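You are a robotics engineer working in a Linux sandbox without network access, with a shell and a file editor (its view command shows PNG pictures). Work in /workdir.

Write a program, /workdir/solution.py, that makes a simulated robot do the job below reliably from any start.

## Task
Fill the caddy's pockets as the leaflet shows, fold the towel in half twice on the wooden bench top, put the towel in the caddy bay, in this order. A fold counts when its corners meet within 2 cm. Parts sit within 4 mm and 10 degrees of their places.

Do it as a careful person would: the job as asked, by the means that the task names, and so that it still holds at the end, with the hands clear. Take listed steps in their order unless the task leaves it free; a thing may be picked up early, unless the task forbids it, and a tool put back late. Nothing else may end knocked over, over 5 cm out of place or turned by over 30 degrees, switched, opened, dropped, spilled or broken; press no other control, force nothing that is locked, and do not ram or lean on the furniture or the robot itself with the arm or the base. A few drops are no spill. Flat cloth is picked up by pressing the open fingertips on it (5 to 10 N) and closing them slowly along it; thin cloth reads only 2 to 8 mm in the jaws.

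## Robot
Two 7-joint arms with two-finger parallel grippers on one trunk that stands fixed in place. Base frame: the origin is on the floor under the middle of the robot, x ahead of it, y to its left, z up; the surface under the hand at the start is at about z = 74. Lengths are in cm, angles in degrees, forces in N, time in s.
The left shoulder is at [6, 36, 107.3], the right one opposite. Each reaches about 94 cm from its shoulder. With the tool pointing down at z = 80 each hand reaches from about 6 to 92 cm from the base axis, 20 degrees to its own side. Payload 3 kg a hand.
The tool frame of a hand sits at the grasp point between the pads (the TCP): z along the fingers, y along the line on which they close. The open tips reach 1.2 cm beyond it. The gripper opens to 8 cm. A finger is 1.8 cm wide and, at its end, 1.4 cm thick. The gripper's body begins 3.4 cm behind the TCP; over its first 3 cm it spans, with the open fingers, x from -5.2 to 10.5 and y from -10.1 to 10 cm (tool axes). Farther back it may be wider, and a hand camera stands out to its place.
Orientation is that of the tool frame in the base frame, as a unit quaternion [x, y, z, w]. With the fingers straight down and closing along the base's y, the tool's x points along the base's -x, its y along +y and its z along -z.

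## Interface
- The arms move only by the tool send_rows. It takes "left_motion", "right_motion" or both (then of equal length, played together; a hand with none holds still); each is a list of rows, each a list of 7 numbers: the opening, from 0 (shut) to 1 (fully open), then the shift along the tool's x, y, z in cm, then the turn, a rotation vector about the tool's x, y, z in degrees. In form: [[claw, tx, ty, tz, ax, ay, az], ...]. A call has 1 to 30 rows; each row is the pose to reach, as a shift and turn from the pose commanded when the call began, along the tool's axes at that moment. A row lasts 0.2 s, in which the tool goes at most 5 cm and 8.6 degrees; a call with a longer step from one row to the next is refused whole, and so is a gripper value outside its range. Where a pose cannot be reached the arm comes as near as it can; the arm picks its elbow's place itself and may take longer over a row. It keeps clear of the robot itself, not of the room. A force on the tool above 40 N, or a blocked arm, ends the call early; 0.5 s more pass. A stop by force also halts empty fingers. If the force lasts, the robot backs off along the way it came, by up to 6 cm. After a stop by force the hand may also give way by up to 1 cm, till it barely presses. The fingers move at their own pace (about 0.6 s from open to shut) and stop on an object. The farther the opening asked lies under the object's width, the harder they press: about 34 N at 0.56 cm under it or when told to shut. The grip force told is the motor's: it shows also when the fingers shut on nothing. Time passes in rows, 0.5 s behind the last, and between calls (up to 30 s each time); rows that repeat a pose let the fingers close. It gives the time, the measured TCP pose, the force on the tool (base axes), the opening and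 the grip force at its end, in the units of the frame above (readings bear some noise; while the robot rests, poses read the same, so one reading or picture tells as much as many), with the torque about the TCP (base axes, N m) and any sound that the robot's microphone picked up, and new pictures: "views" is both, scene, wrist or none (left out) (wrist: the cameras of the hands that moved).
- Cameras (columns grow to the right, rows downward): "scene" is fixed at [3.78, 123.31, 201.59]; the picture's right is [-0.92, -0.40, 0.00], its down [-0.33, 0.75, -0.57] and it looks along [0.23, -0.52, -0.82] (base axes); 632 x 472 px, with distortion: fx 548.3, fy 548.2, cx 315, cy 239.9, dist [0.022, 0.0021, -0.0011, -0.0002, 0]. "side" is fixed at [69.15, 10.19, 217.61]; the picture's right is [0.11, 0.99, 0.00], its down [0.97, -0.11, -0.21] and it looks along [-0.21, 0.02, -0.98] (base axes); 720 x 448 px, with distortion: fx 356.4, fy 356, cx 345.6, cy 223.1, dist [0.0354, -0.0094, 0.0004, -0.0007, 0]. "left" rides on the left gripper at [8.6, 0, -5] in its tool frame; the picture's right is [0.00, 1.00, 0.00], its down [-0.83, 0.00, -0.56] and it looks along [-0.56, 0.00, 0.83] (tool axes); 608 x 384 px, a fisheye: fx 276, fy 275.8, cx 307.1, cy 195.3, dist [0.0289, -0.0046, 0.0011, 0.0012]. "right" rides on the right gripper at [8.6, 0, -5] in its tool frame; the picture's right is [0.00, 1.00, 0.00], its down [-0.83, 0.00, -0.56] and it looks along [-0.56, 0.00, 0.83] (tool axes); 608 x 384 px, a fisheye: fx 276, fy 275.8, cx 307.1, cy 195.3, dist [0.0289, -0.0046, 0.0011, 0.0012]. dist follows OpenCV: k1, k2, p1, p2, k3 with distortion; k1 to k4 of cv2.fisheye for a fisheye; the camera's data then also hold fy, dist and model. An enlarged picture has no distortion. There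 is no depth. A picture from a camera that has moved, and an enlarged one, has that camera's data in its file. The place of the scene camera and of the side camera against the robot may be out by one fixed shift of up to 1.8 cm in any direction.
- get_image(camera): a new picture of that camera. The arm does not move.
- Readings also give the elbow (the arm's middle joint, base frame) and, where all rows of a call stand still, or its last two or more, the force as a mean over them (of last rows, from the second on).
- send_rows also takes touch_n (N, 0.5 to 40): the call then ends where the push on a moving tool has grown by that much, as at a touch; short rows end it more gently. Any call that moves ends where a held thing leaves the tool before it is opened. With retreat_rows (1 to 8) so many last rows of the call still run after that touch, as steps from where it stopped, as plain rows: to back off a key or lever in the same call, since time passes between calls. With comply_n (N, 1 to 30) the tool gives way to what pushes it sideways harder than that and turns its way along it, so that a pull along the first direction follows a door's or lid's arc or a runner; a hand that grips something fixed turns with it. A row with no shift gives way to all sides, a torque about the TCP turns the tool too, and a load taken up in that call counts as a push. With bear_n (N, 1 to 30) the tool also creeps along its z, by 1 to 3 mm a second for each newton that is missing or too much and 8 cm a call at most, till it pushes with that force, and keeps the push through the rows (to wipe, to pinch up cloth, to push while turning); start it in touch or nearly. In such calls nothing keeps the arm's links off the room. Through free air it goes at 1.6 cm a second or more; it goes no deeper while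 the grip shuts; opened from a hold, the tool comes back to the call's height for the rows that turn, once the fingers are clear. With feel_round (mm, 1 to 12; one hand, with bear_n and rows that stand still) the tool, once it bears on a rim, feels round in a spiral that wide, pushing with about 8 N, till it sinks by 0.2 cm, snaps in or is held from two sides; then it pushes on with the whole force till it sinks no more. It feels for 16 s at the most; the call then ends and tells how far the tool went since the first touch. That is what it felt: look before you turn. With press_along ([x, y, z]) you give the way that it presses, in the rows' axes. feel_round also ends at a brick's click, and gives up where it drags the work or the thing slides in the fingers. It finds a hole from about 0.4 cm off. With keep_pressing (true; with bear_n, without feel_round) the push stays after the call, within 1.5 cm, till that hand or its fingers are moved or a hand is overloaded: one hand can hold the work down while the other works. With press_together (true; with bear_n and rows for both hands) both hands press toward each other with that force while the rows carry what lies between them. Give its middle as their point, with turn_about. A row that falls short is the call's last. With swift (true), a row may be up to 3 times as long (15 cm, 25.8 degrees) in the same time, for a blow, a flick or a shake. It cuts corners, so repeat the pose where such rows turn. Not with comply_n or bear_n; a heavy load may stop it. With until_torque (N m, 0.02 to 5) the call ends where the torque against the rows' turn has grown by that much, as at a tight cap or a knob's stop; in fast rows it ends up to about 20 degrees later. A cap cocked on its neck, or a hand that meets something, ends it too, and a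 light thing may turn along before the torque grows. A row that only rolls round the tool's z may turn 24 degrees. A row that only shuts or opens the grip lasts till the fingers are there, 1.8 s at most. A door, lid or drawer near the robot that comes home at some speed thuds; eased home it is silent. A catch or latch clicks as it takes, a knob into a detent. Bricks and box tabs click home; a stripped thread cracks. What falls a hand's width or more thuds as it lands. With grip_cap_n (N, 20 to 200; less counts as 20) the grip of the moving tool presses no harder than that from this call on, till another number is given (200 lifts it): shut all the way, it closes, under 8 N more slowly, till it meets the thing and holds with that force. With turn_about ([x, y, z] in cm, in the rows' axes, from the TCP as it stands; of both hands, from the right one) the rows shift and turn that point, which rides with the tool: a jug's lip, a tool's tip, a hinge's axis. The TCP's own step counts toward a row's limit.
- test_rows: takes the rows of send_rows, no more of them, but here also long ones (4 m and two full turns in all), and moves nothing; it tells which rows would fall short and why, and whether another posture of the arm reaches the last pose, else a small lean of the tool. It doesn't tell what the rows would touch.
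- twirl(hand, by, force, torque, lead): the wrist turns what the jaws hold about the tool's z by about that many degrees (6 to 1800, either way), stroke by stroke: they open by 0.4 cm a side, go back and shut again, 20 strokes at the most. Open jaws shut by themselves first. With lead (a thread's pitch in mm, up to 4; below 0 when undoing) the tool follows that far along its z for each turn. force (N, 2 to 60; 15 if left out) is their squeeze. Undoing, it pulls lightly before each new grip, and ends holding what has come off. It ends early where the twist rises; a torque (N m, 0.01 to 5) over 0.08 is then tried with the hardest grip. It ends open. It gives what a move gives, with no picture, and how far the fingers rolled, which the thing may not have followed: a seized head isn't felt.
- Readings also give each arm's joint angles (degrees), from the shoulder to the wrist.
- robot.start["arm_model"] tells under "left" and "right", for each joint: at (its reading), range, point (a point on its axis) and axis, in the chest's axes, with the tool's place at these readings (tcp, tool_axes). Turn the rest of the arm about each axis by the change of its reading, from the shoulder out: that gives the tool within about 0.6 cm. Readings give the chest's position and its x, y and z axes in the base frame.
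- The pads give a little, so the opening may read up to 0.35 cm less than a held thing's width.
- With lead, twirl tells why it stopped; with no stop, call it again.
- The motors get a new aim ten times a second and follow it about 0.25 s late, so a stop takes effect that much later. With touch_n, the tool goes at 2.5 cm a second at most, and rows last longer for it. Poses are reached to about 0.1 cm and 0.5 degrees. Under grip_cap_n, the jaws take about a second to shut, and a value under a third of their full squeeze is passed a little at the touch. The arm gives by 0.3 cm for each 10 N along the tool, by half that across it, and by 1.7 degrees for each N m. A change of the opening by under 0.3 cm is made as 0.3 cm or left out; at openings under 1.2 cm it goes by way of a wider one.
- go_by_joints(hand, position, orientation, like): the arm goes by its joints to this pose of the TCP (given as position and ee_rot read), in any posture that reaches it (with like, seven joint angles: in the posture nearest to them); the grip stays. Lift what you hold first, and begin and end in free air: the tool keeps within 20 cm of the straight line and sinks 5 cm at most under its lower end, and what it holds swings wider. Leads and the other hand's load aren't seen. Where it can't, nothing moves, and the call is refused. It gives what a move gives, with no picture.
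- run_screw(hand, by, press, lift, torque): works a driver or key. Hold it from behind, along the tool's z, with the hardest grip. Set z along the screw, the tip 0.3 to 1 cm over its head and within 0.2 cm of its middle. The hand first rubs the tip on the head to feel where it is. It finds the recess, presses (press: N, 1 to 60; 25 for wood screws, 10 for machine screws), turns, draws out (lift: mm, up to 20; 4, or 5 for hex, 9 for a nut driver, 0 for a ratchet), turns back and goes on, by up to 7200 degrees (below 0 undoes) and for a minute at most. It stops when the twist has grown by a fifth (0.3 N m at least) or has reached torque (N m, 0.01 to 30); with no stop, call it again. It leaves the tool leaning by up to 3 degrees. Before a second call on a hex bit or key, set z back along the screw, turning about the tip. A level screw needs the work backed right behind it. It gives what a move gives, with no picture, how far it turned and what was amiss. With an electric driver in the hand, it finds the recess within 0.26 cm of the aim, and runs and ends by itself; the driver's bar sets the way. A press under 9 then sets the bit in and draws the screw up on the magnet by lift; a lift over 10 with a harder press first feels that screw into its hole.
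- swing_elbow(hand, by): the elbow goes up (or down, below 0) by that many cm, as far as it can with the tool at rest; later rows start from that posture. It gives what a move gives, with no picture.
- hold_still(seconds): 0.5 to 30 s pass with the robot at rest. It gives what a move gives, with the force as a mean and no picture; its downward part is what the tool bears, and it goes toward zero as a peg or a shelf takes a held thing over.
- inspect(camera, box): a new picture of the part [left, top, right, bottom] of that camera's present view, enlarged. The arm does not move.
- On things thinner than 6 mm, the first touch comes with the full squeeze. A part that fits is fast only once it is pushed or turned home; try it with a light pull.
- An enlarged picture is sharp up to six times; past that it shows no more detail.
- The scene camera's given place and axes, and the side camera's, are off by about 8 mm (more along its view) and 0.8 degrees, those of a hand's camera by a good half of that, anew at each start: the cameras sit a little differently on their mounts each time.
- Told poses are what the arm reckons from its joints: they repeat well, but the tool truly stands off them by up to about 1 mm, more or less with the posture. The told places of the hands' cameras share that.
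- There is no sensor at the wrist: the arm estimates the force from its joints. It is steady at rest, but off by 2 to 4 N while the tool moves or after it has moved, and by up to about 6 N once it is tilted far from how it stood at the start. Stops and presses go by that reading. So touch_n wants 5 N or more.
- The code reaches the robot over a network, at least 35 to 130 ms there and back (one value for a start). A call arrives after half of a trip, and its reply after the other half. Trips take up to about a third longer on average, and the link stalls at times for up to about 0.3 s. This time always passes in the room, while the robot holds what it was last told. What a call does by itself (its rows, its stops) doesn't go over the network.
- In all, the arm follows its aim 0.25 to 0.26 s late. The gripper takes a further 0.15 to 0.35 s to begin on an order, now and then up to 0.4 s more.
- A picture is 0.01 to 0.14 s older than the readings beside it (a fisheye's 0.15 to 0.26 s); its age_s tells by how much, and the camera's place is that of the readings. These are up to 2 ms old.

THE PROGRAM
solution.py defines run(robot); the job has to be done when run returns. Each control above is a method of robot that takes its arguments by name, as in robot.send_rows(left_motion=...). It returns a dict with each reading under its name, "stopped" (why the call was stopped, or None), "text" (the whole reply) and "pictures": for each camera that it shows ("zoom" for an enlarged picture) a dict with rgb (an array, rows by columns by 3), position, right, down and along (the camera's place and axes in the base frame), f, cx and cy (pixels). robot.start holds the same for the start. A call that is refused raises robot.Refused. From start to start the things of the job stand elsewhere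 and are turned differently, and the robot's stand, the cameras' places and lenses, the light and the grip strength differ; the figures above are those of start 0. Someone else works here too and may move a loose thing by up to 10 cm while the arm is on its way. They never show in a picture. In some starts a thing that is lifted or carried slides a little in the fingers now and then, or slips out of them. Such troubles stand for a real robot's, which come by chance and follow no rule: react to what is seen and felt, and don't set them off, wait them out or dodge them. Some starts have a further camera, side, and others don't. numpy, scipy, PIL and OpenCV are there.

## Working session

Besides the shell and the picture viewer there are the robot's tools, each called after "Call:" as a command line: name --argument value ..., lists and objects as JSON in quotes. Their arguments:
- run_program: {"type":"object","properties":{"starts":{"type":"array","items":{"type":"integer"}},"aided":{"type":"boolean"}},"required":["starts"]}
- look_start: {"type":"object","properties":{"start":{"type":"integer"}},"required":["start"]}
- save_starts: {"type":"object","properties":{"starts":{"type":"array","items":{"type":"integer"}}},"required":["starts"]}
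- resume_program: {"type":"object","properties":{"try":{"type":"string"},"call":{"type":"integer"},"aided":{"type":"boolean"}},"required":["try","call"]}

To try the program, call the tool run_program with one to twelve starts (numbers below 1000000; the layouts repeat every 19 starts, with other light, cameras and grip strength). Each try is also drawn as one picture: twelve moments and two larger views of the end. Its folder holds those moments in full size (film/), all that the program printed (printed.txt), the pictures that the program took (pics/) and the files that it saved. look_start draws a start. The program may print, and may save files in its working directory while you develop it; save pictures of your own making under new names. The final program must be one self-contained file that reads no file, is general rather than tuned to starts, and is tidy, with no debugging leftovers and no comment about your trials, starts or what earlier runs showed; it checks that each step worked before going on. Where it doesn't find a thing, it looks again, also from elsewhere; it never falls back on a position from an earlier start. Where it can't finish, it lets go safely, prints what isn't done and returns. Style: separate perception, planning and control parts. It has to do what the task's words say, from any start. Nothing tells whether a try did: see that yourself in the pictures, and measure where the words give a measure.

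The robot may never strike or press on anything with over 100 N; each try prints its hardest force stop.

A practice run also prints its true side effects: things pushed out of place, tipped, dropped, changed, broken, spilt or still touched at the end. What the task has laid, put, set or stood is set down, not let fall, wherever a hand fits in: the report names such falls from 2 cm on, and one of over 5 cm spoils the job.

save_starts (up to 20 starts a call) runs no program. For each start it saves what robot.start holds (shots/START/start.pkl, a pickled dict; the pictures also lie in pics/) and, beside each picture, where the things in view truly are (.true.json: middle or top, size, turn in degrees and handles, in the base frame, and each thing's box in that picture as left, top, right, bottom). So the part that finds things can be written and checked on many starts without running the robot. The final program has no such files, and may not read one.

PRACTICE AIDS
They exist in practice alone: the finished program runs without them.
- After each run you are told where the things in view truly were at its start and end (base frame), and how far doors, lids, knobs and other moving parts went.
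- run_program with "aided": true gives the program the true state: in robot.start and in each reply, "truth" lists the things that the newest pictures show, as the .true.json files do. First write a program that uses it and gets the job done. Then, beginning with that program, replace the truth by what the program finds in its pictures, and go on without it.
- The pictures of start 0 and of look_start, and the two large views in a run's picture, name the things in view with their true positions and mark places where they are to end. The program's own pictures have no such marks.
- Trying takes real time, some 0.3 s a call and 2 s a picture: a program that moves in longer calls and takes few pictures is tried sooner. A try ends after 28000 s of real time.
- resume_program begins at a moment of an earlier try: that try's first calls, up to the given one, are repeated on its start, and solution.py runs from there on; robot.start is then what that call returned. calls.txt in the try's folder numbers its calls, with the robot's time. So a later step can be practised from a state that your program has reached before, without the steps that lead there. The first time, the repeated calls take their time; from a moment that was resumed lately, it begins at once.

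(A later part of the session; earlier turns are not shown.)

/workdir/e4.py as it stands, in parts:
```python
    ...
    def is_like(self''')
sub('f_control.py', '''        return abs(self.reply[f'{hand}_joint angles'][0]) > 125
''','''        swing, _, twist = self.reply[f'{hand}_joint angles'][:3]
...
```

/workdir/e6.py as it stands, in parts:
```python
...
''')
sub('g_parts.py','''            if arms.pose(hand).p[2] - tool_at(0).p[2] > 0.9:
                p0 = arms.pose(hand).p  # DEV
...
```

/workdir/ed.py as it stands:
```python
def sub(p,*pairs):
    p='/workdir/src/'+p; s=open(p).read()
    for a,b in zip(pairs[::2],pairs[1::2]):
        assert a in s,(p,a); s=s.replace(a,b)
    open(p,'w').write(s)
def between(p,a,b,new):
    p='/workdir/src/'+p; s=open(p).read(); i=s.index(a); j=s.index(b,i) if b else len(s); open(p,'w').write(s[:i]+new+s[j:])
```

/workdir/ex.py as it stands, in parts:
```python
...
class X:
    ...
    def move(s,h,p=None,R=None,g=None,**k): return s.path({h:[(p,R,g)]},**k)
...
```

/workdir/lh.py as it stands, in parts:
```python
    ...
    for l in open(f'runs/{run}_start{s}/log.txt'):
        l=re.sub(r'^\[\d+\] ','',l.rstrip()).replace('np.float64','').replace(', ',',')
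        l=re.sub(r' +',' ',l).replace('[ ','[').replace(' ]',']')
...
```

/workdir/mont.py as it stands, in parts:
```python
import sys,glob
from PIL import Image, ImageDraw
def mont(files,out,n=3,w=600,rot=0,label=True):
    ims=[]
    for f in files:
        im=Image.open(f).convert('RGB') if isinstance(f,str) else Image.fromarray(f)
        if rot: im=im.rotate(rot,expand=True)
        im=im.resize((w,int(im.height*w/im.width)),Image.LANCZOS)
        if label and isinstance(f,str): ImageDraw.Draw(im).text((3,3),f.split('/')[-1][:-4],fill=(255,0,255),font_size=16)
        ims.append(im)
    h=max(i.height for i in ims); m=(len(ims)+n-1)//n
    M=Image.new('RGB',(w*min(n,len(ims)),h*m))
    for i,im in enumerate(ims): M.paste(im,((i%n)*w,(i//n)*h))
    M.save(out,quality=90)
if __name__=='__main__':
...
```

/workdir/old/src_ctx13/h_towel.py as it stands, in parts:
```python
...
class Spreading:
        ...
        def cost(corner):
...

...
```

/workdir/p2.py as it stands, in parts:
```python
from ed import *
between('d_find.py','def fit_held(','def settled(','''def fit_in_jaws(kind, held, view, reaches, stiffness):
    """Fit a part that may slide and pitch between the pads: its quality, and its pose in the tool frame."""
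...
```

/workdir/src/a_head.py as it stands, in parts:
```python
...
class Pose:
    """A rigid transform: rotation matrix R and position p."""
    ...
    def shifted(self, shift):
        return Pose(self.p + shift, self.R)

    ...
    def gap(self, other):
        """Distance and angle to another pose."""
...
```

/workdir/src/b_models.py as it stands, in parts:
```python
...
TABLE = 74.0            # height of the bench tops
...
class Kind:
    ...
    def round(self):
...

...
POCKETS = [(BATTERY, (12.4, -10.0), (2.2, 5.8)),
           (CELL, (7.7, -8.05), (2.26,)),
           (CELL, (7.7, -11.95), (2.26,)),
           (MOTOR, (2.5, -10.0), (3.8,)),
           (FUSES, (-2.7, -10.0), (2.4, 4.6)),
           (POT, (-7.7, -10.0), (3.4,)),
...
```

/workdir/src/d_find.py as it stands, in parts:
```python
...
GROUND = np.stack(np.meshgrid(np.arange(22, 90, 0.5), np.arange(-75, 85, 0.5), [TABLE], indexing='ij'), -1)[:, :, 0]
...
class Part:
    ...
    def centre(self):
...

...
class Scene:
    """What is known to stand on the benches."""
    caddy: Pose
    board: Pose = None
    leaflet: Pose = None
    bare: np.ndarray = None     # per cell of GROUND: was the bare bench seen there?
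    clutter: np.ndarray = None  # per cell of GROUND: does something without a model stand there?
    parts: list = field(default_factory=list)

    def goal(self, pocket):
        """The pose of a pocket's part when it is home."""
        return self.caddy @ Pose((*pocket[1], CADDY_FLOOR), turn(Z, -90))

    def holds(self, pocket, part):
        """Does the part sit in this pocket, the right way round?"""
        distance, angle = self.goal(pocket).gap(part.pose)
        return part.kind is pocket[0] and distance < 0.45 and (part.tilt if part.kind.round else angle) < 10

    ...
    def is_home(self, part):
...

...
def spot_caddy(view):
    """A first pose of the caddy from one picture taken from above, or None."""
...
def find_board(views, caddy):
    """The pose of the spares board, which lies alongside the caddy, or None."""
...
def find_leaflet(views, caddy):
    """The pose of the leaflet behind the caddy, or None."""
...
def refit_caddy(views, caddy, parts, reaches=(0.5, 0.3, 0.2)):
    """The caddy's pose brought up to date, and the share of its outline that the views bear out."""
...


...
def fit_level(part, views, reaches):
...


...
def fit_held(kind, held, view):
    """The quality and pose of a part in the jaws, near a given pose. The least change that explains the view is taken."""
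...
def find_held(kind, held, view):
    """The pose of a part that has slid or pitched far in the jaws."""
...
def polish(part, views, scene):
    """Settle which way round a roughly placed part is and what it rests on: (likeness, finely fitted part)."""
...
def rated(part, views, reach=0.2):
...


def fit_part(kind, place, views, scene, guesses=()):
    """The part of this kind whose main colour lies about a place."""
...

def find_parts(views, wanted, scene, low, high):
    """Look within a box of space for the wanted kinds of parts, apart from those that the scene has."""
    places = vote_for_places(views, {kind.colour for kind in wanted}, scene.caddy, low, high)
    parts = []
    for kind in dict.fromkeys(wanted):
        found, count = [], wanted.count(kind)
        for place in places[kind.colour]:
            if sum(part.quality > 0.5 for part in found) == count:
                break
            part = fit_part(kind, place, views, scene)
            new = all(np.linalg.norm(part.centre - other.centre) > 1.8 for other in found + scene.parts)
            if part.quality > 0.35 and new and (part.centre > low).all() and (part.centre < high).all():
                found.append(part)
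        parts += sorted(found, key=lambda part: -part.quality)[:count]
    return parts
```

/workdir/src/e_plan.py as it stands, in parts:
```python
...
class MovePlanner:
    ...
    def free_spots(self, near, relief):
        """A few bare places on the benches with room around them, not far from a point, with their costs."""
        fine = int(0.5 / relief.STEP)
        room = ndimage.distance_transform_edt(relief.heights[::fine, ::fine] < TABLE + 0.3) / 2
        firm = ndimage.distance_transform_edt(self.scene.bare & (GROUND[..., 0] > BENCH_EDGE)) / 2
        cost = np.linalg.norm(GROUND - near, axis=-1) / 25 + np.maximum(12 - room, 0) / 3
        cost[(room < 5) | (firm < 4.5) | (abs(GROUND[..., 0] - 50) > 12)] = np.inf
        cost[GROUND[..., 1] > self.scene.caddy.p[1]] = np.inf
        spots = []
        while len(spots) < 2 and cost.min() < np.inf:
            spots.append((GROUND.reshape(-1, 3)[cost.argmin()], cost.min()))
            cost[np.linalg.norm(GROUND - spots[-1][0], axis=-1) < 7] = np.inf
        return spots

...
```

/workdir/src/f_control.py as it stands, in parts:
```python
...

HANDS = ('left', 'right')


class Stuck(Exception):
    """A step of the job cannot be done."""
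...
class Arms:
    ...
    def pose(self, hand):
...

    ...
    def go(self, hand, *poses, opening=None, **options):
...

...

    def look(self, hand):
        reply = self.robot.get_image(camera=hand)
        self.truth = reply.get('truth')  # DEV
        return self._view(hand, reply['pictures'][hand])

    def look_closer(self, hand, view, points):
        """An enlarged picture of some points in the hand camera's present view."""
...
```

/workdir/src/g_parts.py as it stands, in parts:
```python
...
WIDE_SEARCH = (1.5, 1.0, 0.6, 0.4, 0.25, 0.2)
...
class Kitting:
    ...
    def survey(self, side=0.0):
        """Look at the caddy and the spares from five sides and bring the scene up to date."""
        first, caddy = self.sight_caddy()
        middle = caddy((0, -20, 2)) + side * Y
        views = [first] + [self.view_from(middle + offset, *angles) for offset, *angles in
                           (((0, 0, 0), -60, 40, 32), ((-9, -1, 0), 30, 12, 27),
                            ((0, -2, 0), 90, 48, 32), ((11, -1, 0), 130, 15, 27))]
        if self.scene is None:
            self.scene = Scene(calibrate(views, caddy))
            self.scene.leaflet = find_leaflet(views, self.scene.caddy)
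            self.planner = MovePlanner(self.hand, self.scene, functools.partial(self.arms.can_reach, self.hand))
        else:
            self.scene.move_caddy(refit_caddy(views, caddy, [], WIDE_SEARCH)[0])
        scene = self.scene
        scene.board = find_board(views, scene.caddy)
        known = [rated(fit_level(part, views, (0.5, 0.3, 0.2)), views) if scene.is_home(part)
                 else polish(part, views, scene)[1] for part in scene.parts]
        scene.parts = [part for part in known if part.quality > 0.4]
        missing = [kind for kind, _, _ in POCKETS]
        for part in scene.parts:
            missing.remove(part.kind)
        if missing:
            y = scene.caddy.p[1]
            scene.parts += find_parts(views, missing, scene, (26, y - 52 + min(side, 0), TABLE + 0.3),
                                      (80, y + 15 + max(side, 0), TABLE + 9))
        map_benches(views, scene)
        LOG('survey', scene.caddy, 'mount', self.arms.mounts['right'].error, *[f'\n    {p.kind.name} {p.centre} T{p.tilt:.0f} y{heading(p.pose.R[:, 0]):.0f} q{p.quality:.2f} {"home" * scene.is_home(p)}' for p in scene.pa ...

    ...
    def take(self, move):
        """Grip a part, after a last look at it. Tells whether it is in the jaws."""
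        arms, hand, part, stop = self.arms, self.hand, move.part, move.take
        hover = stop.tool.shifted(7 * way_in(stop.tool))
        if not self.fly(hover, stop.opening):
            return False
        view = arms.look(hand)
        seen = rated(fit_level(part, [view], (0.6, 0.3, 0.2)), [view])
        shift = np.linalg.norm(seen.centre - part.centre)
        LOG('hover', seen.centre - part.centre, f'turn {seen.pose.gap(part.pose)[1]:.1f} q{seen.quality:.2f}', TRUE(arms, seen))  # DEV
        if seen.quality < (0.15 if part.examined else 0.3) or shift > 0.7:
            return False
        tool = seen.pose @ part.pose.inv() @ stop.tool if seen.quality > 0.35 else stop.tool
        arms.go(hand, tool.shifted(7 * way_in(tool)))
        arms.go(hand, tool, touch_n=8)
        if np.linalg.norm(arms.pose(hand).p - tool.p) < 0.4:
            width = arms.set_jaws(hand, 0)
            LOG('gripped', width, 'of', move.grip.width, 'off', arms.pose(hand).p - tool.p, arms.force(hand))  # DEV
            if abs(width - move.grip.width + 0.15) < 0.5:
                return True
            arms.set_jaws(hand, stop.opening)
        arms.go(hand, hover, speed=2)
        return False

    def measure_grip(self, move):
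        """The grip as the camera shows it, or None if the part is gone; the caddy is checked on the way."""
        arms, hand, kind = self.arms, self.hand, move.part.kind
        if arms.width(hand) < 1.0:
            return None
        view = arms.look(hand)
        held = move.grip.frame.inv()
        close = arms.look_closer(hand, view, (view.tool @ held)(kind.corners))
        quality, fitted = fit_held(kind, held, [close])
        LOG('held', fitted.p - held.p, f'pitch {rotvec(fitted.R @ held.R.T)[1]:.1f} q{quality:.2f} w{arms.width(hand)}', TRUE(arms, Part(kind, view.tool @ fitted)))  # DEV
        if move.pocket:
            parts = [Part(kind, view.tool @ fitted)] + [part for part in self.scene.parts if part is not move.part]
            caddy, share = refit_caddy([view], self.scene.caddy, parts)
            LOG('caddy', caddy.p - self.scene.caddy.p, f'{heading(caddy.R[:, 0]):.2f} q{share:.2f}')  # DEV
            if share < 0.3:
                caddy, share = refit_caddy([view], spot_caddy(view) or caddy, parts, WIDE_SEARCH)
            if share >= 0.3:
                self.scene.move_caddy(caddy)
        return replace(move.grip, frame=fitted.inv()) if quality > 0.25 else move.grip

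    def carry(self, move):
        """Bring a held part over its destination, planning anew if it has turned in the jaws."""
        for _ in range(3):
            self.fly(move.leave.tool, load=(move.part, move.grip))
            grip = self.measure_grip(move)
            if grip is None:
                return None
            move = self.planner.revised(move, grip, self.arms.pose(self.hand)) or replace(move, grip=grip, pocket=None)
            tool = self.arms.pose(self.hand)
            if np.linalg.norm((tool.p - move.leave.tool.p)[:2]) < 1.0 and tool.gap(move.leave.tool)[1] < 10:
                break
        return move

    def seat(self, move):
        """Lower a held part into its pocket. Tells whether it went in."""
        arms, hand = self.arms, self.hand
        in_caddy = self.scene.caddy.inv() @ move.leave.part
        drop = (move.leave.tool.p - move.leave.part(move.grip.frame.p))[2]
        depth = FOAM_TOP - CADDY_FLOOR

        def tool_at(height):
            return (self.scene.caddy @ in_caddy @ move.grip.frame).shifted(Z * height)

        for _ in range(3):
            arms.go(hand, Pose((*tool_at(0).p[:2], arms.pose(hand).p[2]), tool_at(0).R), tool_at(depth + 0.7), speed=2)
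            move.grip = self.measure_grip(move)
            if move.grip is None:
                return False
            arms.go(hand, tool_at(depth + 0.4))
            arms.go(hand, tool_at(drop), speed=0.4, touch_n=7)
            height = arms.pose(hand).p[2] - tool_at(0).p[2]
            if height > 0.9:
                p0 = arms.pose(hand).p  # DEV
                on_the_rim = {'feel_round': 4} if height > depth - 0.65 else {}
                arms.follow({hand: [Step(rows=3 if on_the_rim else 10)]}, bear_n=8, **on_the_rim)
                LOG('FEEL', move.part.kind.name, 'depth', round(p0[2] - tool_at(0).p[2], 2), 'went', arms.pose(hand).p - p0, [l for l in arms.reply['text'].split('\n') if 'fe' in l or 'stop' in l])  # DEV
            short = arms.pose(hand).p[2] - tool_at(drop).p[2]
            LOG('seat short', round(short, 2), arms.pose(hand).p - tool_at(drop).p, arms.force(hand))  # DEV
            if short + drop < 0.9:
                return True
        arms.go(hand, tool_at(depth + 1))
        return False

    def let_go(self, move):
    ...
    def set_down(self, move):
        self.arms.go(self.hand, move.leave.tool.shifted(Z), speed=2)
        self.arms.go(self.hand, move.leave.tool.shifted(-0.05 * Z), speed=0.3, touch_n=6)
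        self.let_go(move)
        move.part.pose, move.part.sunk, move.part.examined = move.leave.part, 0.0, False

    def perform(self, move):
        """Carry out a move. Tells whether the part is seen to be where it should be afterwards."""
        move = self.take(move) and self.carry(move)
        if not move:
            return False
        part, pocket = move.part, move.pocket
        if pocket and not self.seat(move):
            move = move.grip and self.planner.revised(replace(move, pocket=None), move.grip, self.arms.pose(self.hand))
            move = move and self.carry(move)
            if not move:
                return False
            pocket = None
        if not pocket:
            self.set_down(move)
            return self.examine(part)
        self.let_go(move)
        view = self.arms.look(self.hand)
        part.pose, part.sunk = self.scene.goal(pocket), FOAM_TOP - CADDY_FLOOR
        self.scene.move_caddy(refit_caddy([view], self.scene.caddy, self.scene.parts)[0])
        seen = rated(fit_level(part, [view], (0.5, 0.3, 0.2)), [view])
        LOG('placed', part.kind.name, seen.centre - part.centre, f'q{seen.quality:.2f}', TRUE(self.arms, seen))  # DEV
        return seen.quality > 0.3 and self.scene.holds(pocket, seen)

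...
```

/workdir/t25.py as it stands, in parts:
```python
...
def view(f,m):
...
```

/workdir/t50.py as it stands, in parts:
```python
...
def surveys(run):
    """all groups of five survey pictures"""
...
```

View /workdir/v/m.png

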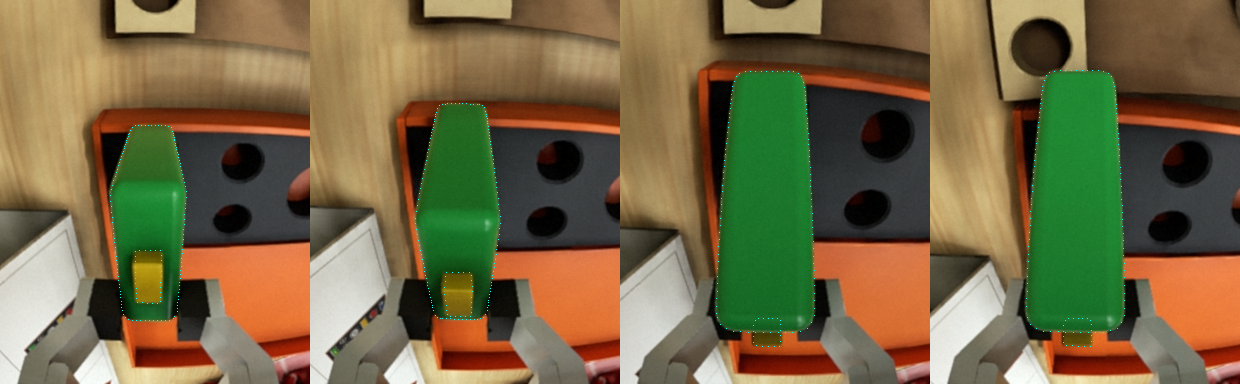

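```bash
cd /workdir && grep -h "placed" runs/103_start*/log.txt runs/101_start*/log.txt | sed -E 's/.*placed ([a-z]+).* q([0-9.]+).*/\1 \2/' | sort | awk '{a[$1]=a[$1]" "$2} END {for (k in a) print k, a[k]}'; cat > p3.py <<'EOF'
from ed import *
sub('d_find.py','''def find_parts(views''','''def is_apart(part, others):
    return all(np.linalg.norm(part.centre - other.centre) > 1.8 for other in others)


def find_again(part, views, scene):
    """A known part as some views show it now, or None if it is no longer there."""
    if not scene.is_home(part):
        seen = polish(part, views, scene)[1]
        return seen if seen.quality > 0.4 else None
    seated = rated(fit_level(part, views, (0.5, 0.3, 0.2)), views)
    if seated.quality < 0.5:
        # Its neighbours may hide it, or it may be cocked.
        cocked = fit_part(part.kind, part.centre, views, scene)
        if cocked.quality > seated.quality + 0.2 and is_apart(cocked, [other for other in scene.parts if other is not part]):
            return cocked
    return seated if seated.quality > 0.25 else None


def find_parts(views''','''            new = all(np.linalg.norm(part.centre - other.centre) > 1.8 for other in found + scene.parts)
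            if part.quality > 0.35 and new and (part.centre > low).all() and (part.centre < high).all():
''','''            if part.quality > 0.35 and is_apart(part, found + scene.parts) and part.centre[1] > low[1]:
''','''    parts: list = field(default_factory=list)
''','''    parts: list = field(default_factory=list)
    right_end: float = -np.inf  # beyond this y lie the things of another job
''')
sub('g_parts.py','''            self.scene.leaflet = find_leaflet(views, self.scene.caddy)
''','''            self.scene.leaflet = find_leaflet(views, self.scene.caddy)
            self.scene.right_end = self.scene.caddy.p[1] - 53
''','''        known = [rated(fit_level(part, views, (0.5, 0.3, 0.2)), views) if scene.is_home(part)
                 else polish(part, views, scene)[1] for part in scene.parts]
        scene.parts = [part for part in known if part.quality > 0.4]
''','''        scene.parts = list(filter(None, [find_again(part, views, scene) for part in scene.parts]))
''','''            y = scene.caddy.p[1]
            scene.parts += find_parts(views, missing, scene, (26, y - 52 + min(side, 0), TABLE + 0.3),
                                      (80, y + 15 + max(side, 0), TABLE + 9))
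''','''            scene.parts += find_parts(views, missing, scene, (26, scene.right_end, TABLE + 0.3),
                                      (80, scene.caddy.p[1] + 15 + max(side, 0), TABLE + 9))
''','''            if abs(width - move.grip.width + 0.15) < 0.5:''','''            if -0.5 < width - move.grip.width < 0.25:''',
'''        close = arms.look_closer(hand, view, (view.tool @ held)(kind.corners))
        quality, fitted = fit_held(kind, held, [close])
''','''
        def fit(pose):
            return fit_held(kind, pose, arms.look_closer(hand, view, (view.tool @ pose)(kind.corners)))

        quality, fitted = fit(held)
        if quality < 0.4:
            better, slid_far = fit(find_held(kind, held, view))
            if better > max(quality + 0.2, 0.5):
                quality, fitted = better, slid_far
''','''        for _ in range(3):
            arms.go(hand, Pose((*tool_at(0).p[:2], arms.pose(hand).p[2]), tool_at(0).R), tool_at(depth + 0.7), speed=2)
            move.grip = self.measure_grip(move)
            if move.grip is None:
                return False
            arms.go(hand, tool_at(depth + 0.4))
            arms.go(hand, tool_at(drop), speed=0.4, touch_n=7)
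            height = arms.pose(hand).p[2] - tool_at(0).p[2]
            if height > 0.9:
''','''        planned = move.grip.frame
        for _ in range(3):
            arms.go(hand, Pose((*tool_at(0).p[:2], arms.pose(hand).p[2]), tool_at(0).R), tool_at(depth + 0.7), speed=2)
            move.grip = self.measure_grip(move)
            if move.grip is None:
                return False
            shift, twist = move.grip.frame.gap(planned)
            if shift > 1.0 or twist > 10:
                break
            arms.go(hand, tool_at(depth + 0.4))
            arms.go(hand, tool_at(drop), speed=0.4, touch_n=7)
            height = arms.pose(hand).p[2] - tool_at(0).p[2]
            if 0.9 < height < depth + 0.3:
''','''        arms.go(hand, tool_at(depth + 1))
        return False
''','''        arms.go(hand, arms.pose(hand).shifted(3 * Z), speed=2)
        return False
''','''        self.arms.go(self.hand, move.leave.tool.shifted(Z), speed=2)
''','''        self.arms.go(self.hand, move.leave.tool.shifted(1.5 * Z), speed=2)
''',"return seen.quality > 0.3 and self.scene.holds(pocket, seen)","return seen.quality > 0.5 and self.scene.holds(pocket, seen)")
sub('e_plan.py',"        cost[GROUND[..., 1] > self.scene.caddy.p[1]] = np.inf\n","        cost[(GROUND[..., 1] > self.scene.caddy.p[1]) | (GROUND[..., 1] < self.scene.right_end + 5)] = np.inf\n")
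sub('f_control.py','''    def look(self, hand):
''','''    def look(self, hand):
        if self.reply['time_s'] > TIME_LIMIT:
            raise Stuck('it takes too long')
''','''HANDS = ('left', 'right')
''','''HANDS = ('left', 'right')
TIME_LIMIT = 1400.0
''')
EOF
python p3.py; cat > t58.py <<'EOF'
exec(open('t50.py').read())
for run,i in (('103_start1066',-1),('103_start1066',1),('103_start1081',2),('103_start1065',-1),('103_start1076',-1),('101_start76',-1)):
    caddy,S=surveys(run); V=S[i]; sc=Scene(refit_caddy(V,spot_caddy(V[0]),[],WIDE_SEARCH)[0]); sc.board=find_board(V,sc.caddy)
    sc.parts=[Part(pk[0],sc.goal(pk),2.0) for pk in POCKETS]
    R=[find_again(p,V,sc) for p in sc.parts]
    print(run,[r and (r.kind.name[:4],round(r.quality,2),round(r.tilt),bool(sc.is_home(r))) for r in R])
EOF
python t58.py | sed 's/np.float64//g'
```

```text
battery  0.43 0.74 0.75 0.78 0.79 0.79 0.80 0.80 0.80 0.81 0.81 0.82 0.85 0.86 0.87 0.88 0.88 0.89 0.90 0.90 0.91 0.91 0.92 0.92 0.96
servo  0.47 0.50 0.52 0.52 0.52 0.52 0.53 0.53 0.53 0.53 0.54 0.54 0.54 0.55 0.56 0.56 0.57 0.58 0.60 0.61 0.61 0.63 0.64 0.73
cell  0.68 0.68 0.69 0.69 0.70 0.70 0.72 0.72 0.74 0.74 0.76 0.76 0.76 0.76 0.77 0.78 0.78 0.79 0.79 0.80 0.80 0.82 0.83 0.85 0.86 0.86 0.89 0.89 0.89 0.91 0.91 0.91 0.91 0.92 0.92 0.92 0.93 0.93 0.93 0.93 0.94 0.94 0.94 0.95 0.95 0.96 0.96 0.97
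motor  0.11 0.14 0.30 0.38 0.43 0.45 0.46 0.46 0.46 0.47 0.47 0.47 0.48 0.48 0.48 0.48 0.48 0.48 0.49 0.49 0.50 0.50 0.52
grease  0.43 0.48 0.50 0.52 0.54 0.55 0.55 0.55 0.57 0.57 0.57 0.57 0.58 0.59 0.59 0.59 0.61 0.61 0.63 0.63 0.67 0.67 0.69 0.69 0.75
fuse  0.52 0.54 0.55 0.63 0.66 0.74 0.79 0.90 0.91 0.92 0.93 0.93 0.93 0.93 0.94 0.95 0.95 0.95 0.96 0.97 0.97 0.97 0.97 0.98
103_start1066 [('batt', (0.47), 0, True), ('cell', (0.39), 0, True), ('cell', (0.43), 0, True), ('moto', (0.74), 0, True), ('fuse', (0.59), 0, True), ('grea', (0.39), 0, True), ('serv', (0.49), 0, True)]
103_start1066 [('batt', (0.5), 0, True), ('cell', (0.48), 0, True), ('cell', (0.52), 0, True), ('moto', (0.76), 0, True), ('fuse', (0.5), 0, True), ('grea', (0.36), 0, True), ('serv', (0.5), 0, True)]
103_start1081 [('batt', (0.71), 64, False), None, None, ('moto', (0.39), 121, False), None, None, None]
103_start1065 [('batt', (0.66), 0, True), ('cell', (0.52), 0, True), ('cell', (0.6), 0, True), ('moto', (0.97), 0, True), ('fuse', (0.65), 0, True), ('grea', (0.49), 0, True), ('serv', (0.35), 0, True)]
103_start1076 [('batt', (0.68), 0, True), ('cell', (0.54), 0, True), ('cell', (0.61), 0, True), ('moto', (0.99), 0, True), ('fuse', (0.62), 0, True), ('grea', (0.48), 0, True), ('serv', (0.36), 0, True)]
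101_start76 [('batt', (0.7), 0, True), ('cell', (0.57), 0, True), ('cell', (0.63), 0, True), ('moto', (0.98), 0, True), ('fuse', (0.65), 0, True), ('grea', (0.47), 0, True), ('serv', (0.4), 0, True)]
```

```bash
cd /workdir; python lh.py 103 1073 1092 | cut -c1-170
```

```text
== 1073 prep 
  #0 round 441.4  L(54,40)w0.27 #5T0.16 Rair0.19 len34.3 [2.2,0.1,0.8] !  SHORT [[18.4,36.13]] [<[44.33 20. 146.] yaw -120.0 z [0.41 0.71 -0.57]>] t_joint angles:  #10T0.
  #13 round 556.7 E R(39,41)w0.63 L(62,71)w0.21 SPAN 31.9 2.9 
  #16 round 609.4  L(55,38)w0.21 #21T0.65 Rair0.19 len42.6 [2.0,0.1,0.2] SPAN 45.4 2.0 #23 choice 0 
  #24 round 686.4  !  694.0 stopped in row 8 (left hand): the force on the tool passed its limit at 40 N (the r L(42,43)w0.27 #29T0.17 Rair0.19 len41.0 [2.2,-0.3,-0.0] SP
  #33 round 798.2  L(45,57)w0.21 #37T0.29 Rair1.07 len21.9 [1.5,-0.1,0.6] #42T0.35 Lair0.32 len43.3 [0.9,-0.1,-1.4] SPAN 45.8 1.3 #44 choice 1 L(40,56)w0.21 SPAN 36.7 3.7
  #46 round 932.0  L(34,35)w0.21 #51T0.07 Rair0.27 len42.4 [2.2,0.2,-0.2] SPAN 45.1 2.8 #53 choice 0 
  #54 round 1014.4  L(46,41)w0.23 #59T0.25 Rair0.19 len42.0 [1.3,0.0,0.4] SPAN 44.8 3.2 #61 choice 0 ! STUCK time cap ! RESULT ['the towel does not lie neatly folded in t
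== 1092 prep 
  #0 round 416.6  L(43,38)w0.2 #5T1.31 #9T0.72 Rair0.19 len40.8 [1.4,-0.8,-2.3] SPAN 45.2 2.1 #11 choice 0 
  #12 round 507.0 E !  SHORT [[11.45,147.87]] [<[41.09 39.31 76.85] yaw 66.8 z [0.13 0.23 -0.97]>] 0.1 | right_j 
  #14 round 526.0 E 
  #15 round 534.0 E 
  #16 round 542.0 E L(52,43)w0.2 #20T0.76 Rair0.19 len30.7 [2.6,0.0,-1.2] #25T0.43 Lair0.19 len37.4 [-0.8,-0.0,0.1] SPAN 46.0 0.6 #27 choice 0 
  #28 round 649.3 E R(40,38)w0.34 L(58,69)w0.32 SPAN 31.6 8.1 !  682.0 stopped in row 10 (left hand): the arm was blocked (arm near the other arm); the co 
  SPREAD 698.6 #31 
```

```bash
cd /workdir && cat > p4.py <<'EOF'
from ed import *
sub('g_parts.py',"seen.quality > 0.5 and self.scene.holds","seen.quality > 0.4 and self.scene.holds")
sub('d_find.py',"""        cocked = fit_part(part.kind, part.centre, views, scene)
        if cocked.quality > seated.quality + 0.2 and is_apart(cocked, [other for other in scene.parts if other is not part]):""",
"""        cocked, others = fit_part(part.kind, part.centre, views, scene), [p for p in scene.parts if p is not part]
        if cocked.quality > max(seated.quality + 0.2, 0.45) and is_apart(cocked, others):""")
EOF
python p4.py; cat src/e_towel.py; sed -n '/def hang_by_diagonal/,/def lay(self)/p' src/h_towel.py; d=runs/103_start1073; python mont.py v/m.png 5 340 0 $d/o{00,12,13,15,16,23,24,31,32,33,44,45,46,53,61}.png
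```

```text
# ======================================================================================
# Planning: poses and pinches for the towel
# ======================================================================================

TOWEL_LONG, TOWEL_SHORT = 39.2, 27.3
STRIP, PACKET = (39.3, 13.7), (19.8, 13.7)      # the towel's size when folded once and twice
BAY_MIDDLE, BAY_SIZE = (0.0, 4.0), (29.8, 19.6)     # in the caddy's frame
HOLD_YAW = {'left': -90.0, 'right': 90.0}       # jaws closing along x, cameras on the outer sides
WRIST_BACK, WRIST_ASIDE = 20.7, 8.8             # the wrist's middle, from the TCP
DIAGONAL = 40.5                                 # hands farther apart than this hold opposite corners
TIP_HEIGHT = 30.0                               # where the hanging towel's lowest tip is taken
RIDGE = 4.8                                     # the opening from which a ridge is gathered
SCOOP_TILT, SCOOP_PITCH = 45.0, 16.0            # how the tool leans to take the towel from the bench's edge
OVERHANG = 2.4                                  # how far the towel juts out for that
SCOOP_ASIDE = 0.33                              # it is taken this share of the way from its middle to its corners


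def at_height(point, height):
    return vec(*point[:2], TABLE + height)


def in_reach(hand, pose):
    x, y, z = pose.inv()(SHOULDERS[hand]) + WRIST_BACK * Z
    return 21.0 < np.hypot(np.hypot(x, y) - WRIST_ASIDE, z) < 71.0


def least_lean(hand, R, points, axis, most):
    """A tool's orientation, leaned about an axis by as little as brings some points within reach; or None."""
    turns = (turn(axis, angle) @ R for angle in sorted(range(-most, most + 1), key=abs))
    return next((R for R in turns if all(in_reach(hand, Pose(point, R)) for point in points)), None)


def cloth_pose(hand, point, yaw=None, pitch=0.0, roll=0.0):
    """A downward tool at a point. It leans, and then stays back, as far as the arm's reach demands."""
    upright = turn(Y, roll) @ tool_turn(HOLD_YAW[hand] if yaw is None else yaw, pitch)
    for near in point - np.arange(0, 20, 0.5)[:, None] * X:
        R = least_lean(hand, upright, [near], np.cross(Z, near - SHOULDERS[hand]), 38)
        if R is not None:
            return Pose(near, R)
    return Pose(point, upright)


def abreast(point, span, roll=0.0):
    """Poses of the hands side by side, the right one at a point. Close together, they lean away from each other."""
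    pitch = -np.clip(2 * (34 - span), 0, 25)
    right = cloth_pose('right', point, pitch=pitch, roll=roll)
    return {'left': cloth_pose('left', right.p + span * Y, pitch=pitch, roll=roll), 'right': right}


def sideways(hand, point, pitch, swing=0.0):
    """A tool that points toward the other arm's side, swung so far toward the robot. At a pitch of -90 it is level."""
    return Pose(point, tool_turn(HOLD_YAW[hand] * (1 + swing / 90), pitch))


def scoop_pose(lower_tip, opening, tilt=SCOOP_TILT, pitch=SCOOP_PITCH):
    """The left tool tilted toward the robot, by its lower finger's tip. The arm needs the pitch to tilt it there."""
    R = turn(Y, -tilt) @ tool_turn(90, pitch)
    return Pose(lower_tip + opening / 2 * turn(Y, -tilt) @ X - (TIP + 0.2) * R[:, 2], R)


def yaw_along(way, near):
    """The yaw, nearest to a given one, at which the jaws close along a direction."""
    return near + wrap(heading(way) - 90 - near, 180)


@dataclass(eq=False)
class Pinch:
    """One finger pins the cloth, the other sweeps its edge in from outside and presses it against the first."""
    hand: str
    edge: np.ndarray        # where the sweep meets the edge, at the height of what the cloth lies on
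    way: np.ndarray         # from the pinning finger toward the sweeping one
    yaw: float
    depth: float = 4.8
    margin: float = 1.0
    step: float = 0.2       # the pinning finger stands this much higher than the other
    travel: float = 1.0     # the sweeping finger's share of the closing

    @property
    def opening(self):
        return self.depth + self.margin

    def point(self, closed=0.0, lift=0.0):
        """Where the TCP is when the jaws have closed by this share."""
        return self.edge + self.way * ((0.5 + closed * (0.5 - self.travel)) * self.opening - self.depth) + (TIP + 0.1 + lift) * Z

    def turn(self):
        """The tool's orientation, or None where the arm doesn't get there with both fingers down."""
        R = tool_turn(self.yaw)
        R = least_lean(self.hand, R, [self.point(0), self.point(1), self.point(0, 5)], R[:, 1], 22)
        return None if R is None else turn(np.cross(Z, self.way), np.degrees(self.step / (self.opening + 1))) @ R

    def pose(self, closed=0.0, lift=0.0):
        return Pose(self.point(closed, lift), self.turn)

    def fits(self, relief):
        return (self.turn is not None and self.edge[0] > BENCH_EDGE + 1.5
                and relief.clearance(self.pose(lift=0.3)(hand_points(self.opening))) > 0.2)


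def ridge_pinch(hand, point, way, yaw):
    """Both fingers stand on the cloth and close evenly, raising a ridge through a point."""
    return Pinch(hand, point, way, yaw_along(way, yaw), depth=RIDGE / 2, margin=RIDGE / 2, step=0.0, travel=0.5)


def corner_pinch(hand, corner, relief, step=0.2):
    """The best pinch of a corner that keeps clear of all else, or None."""
    inside, pinches = corner.tip - 1.7 * corner.outward, []
    for yaw in middle_yaw(hand, corner.tip) + np.arange(-135, 136, 10):
        way = turn(Z, yaw) @ Y
        way = way * np.sign(way @ corner.outward)
        pinch = Pinch(hand, inside + way * (way @ (corner.tip - inside)), way, yaw, step=step)
        askew = angle_between(way, corner.outward)
        if askew < 50 and pinch.fits(relief):
            pinches.append((askew / 45 + angle_between(pinch.turn[:, 2], -Z) / 10 + abs(yaw - HOLD_YAW[hand]) / 120, pinch))
    return min(pinches, key=lambda rated: rated[0])[1] if pinches else None


@dataclass(eq=False)
class Edge:
    """A long edge of the towel, by its two corners."""
    outline: Outline
    left: Corner
    right: Corner

    @property
    def along(self):
        return unit(self.left.tip - self.right.tip)

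    @property
    def is_flat(self):
        """Does the towel lie flat from this edge to beyond its midline, as its corners and sides tell?"""
        left, right = self.left, self.right
        return (abs(TOWEL_LONG - 0.1 - np.linalg.norm(left.tip - right.tip)) < 1.3 and max(left.doubt, right.doubt) < 0.8
                and min(left.straight[0], right.straight[1]) > 17 and angle_between(self.along, Y) < 30
                and angle_between(left.sides[1], -self.along) < 30 and self.outline.bulge(left, right) < 2.8)

    def midline_pinches(self, relief):
        """Pinches of both ends of the towel's long midline, or None."""
        inward, pinches = np.cross(self.along, Z), []
        for hand, corner, way in (('left', self.left, -self.along), ('right', self.right, self.along)):
            droop = 0.3 * max(BENCH_EDGE - corner.tip[0], 0)
            end = self.outline.closest_point(corner.tip + (TOWEL_SHORT / 2 - 0.05 - droop) * inward)
            choice = (ridge_pinch(hand, end + inset * way, -inward, HOLD_YAW[hand]) for inset in (1.6, 1.1, 2.4, 3.2))
            pinches.append(next((pinch for pinch in choice if pinch.fits(relief)), None))
        return pinches if all(pinches) else None


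def flat_edge(outline):
    """The near edge of the towel, if it lies flat; else None."""
    edges = (Edge(outline, *pair) for pair in itertools.permutations(outline.all_corners, 2))
    return next((edge for edge in edges if edge.is_flat and outline.area > 0.55 * TOWEL_LONG * TOWEL_SHORT), None)


def leads_to(outline, corner, point):
    """Does a long edge, with nothing lying on it, lead from a corner to a point?"""
    span = (point - corner.tip) * (1, 1, 0)
    way = outline.long_side(corner) if corner.doubt < 2.3 and 32 < np.linalg.norm(span) < 41.5 else None
    return way is not None and angle_between(way, span) < 17


def long_edges(outline):
    """The long edges by whose corners the towel would hang open, the most promising first."""
    edges = [Edge(outline, left, right) for left, right in itertools.permutations(outline.all_corners, 2)
             if left.tip[1] > right.tip[1] + 24 and right.tip[0] < BENCH_EDGE + 20
             and (leads_to(outline, left, right.tip) or leads_to(outline, right, left.tip))]
    return sorted(edges, key=lambda edge: edge.left.doubt + edge.right.doubt + (edge.left.tip[0] + edge.right.tip[0]) / 50)


def is_folded(outline):
    """Does the towel lie in a neat rectangle, half its size or less?"""
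    return outline.area < 0.55 * TOWEL_LONG * TOWEL_SHORT and Sheet(outline, X).notches.max() < 2.6


def is_neat_strip(sheet, leniency):
    """Do the two layers cover each other? The corners tell, also where the strip lies a little curved."""
    corners = [min(sheet.outline.all_corners, key=lambda corner: np.linalg.norm(corner.tip - spot), default=None)
               for spot in sheet.corners]
    if not all(corner and corner.doubt < 0.9 * leniency ** 2 for corner in corners):
        return False
    tips = np.array([corner.tip for corner in corners])
    excess = np.linalg.norm(tips - np.roll(tips, 1, 0), axis=1) - np.tile(STRIP, 2)
    return bool((excess < leniency * np.tile((1.1, 0.7), 2)).all() and excess.min() > -2.6 and sheet.notches.max() < 2.6)


def lies_in_bay(sheet, caddy):
    corners = caddy.inv()(sheet.corners)
    return bool((abs(corners[:, :2] - BAY_MIDDLE) < np.add(BAY_SIZE, 0.6) / 2).all())
    def hang_by_diagonal(self):
        """Pass the towel from hand to hand by its lowest tip, until they hold opposite corners. Tells whether they do."""
        arms, cloth = self.arms, self.cloth
        holder, hand = HANDS
        for attempt in range(5):
            tip = self.locate_tip(hand, holder, -30 * (attempt % 2))
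            if not cloth.holds(holder):
                return False
            if tip is None or not self.take_tip(hand, tip):
                continue
            length = np.linalg.norm(tip - arms.pose(holder).p)
            point = at_height(tip, 54)
            if not cloth.lead({'right': sideways('right', point, -45), 'left': sideways('left', point + 0.8 * length * Y, -45)}, speed=3):
                return False
            if length > 38 or hand == 'left' or attempt > 2:
                return True
            arms.follow({holder: [Step(opening=OPEN, rows=3), Step(rows=2), Step(arms.pose(holder) @ Pose(-12 * Z))]})
            holder, hand = hand, holder
        return False

    def lay(self):
```

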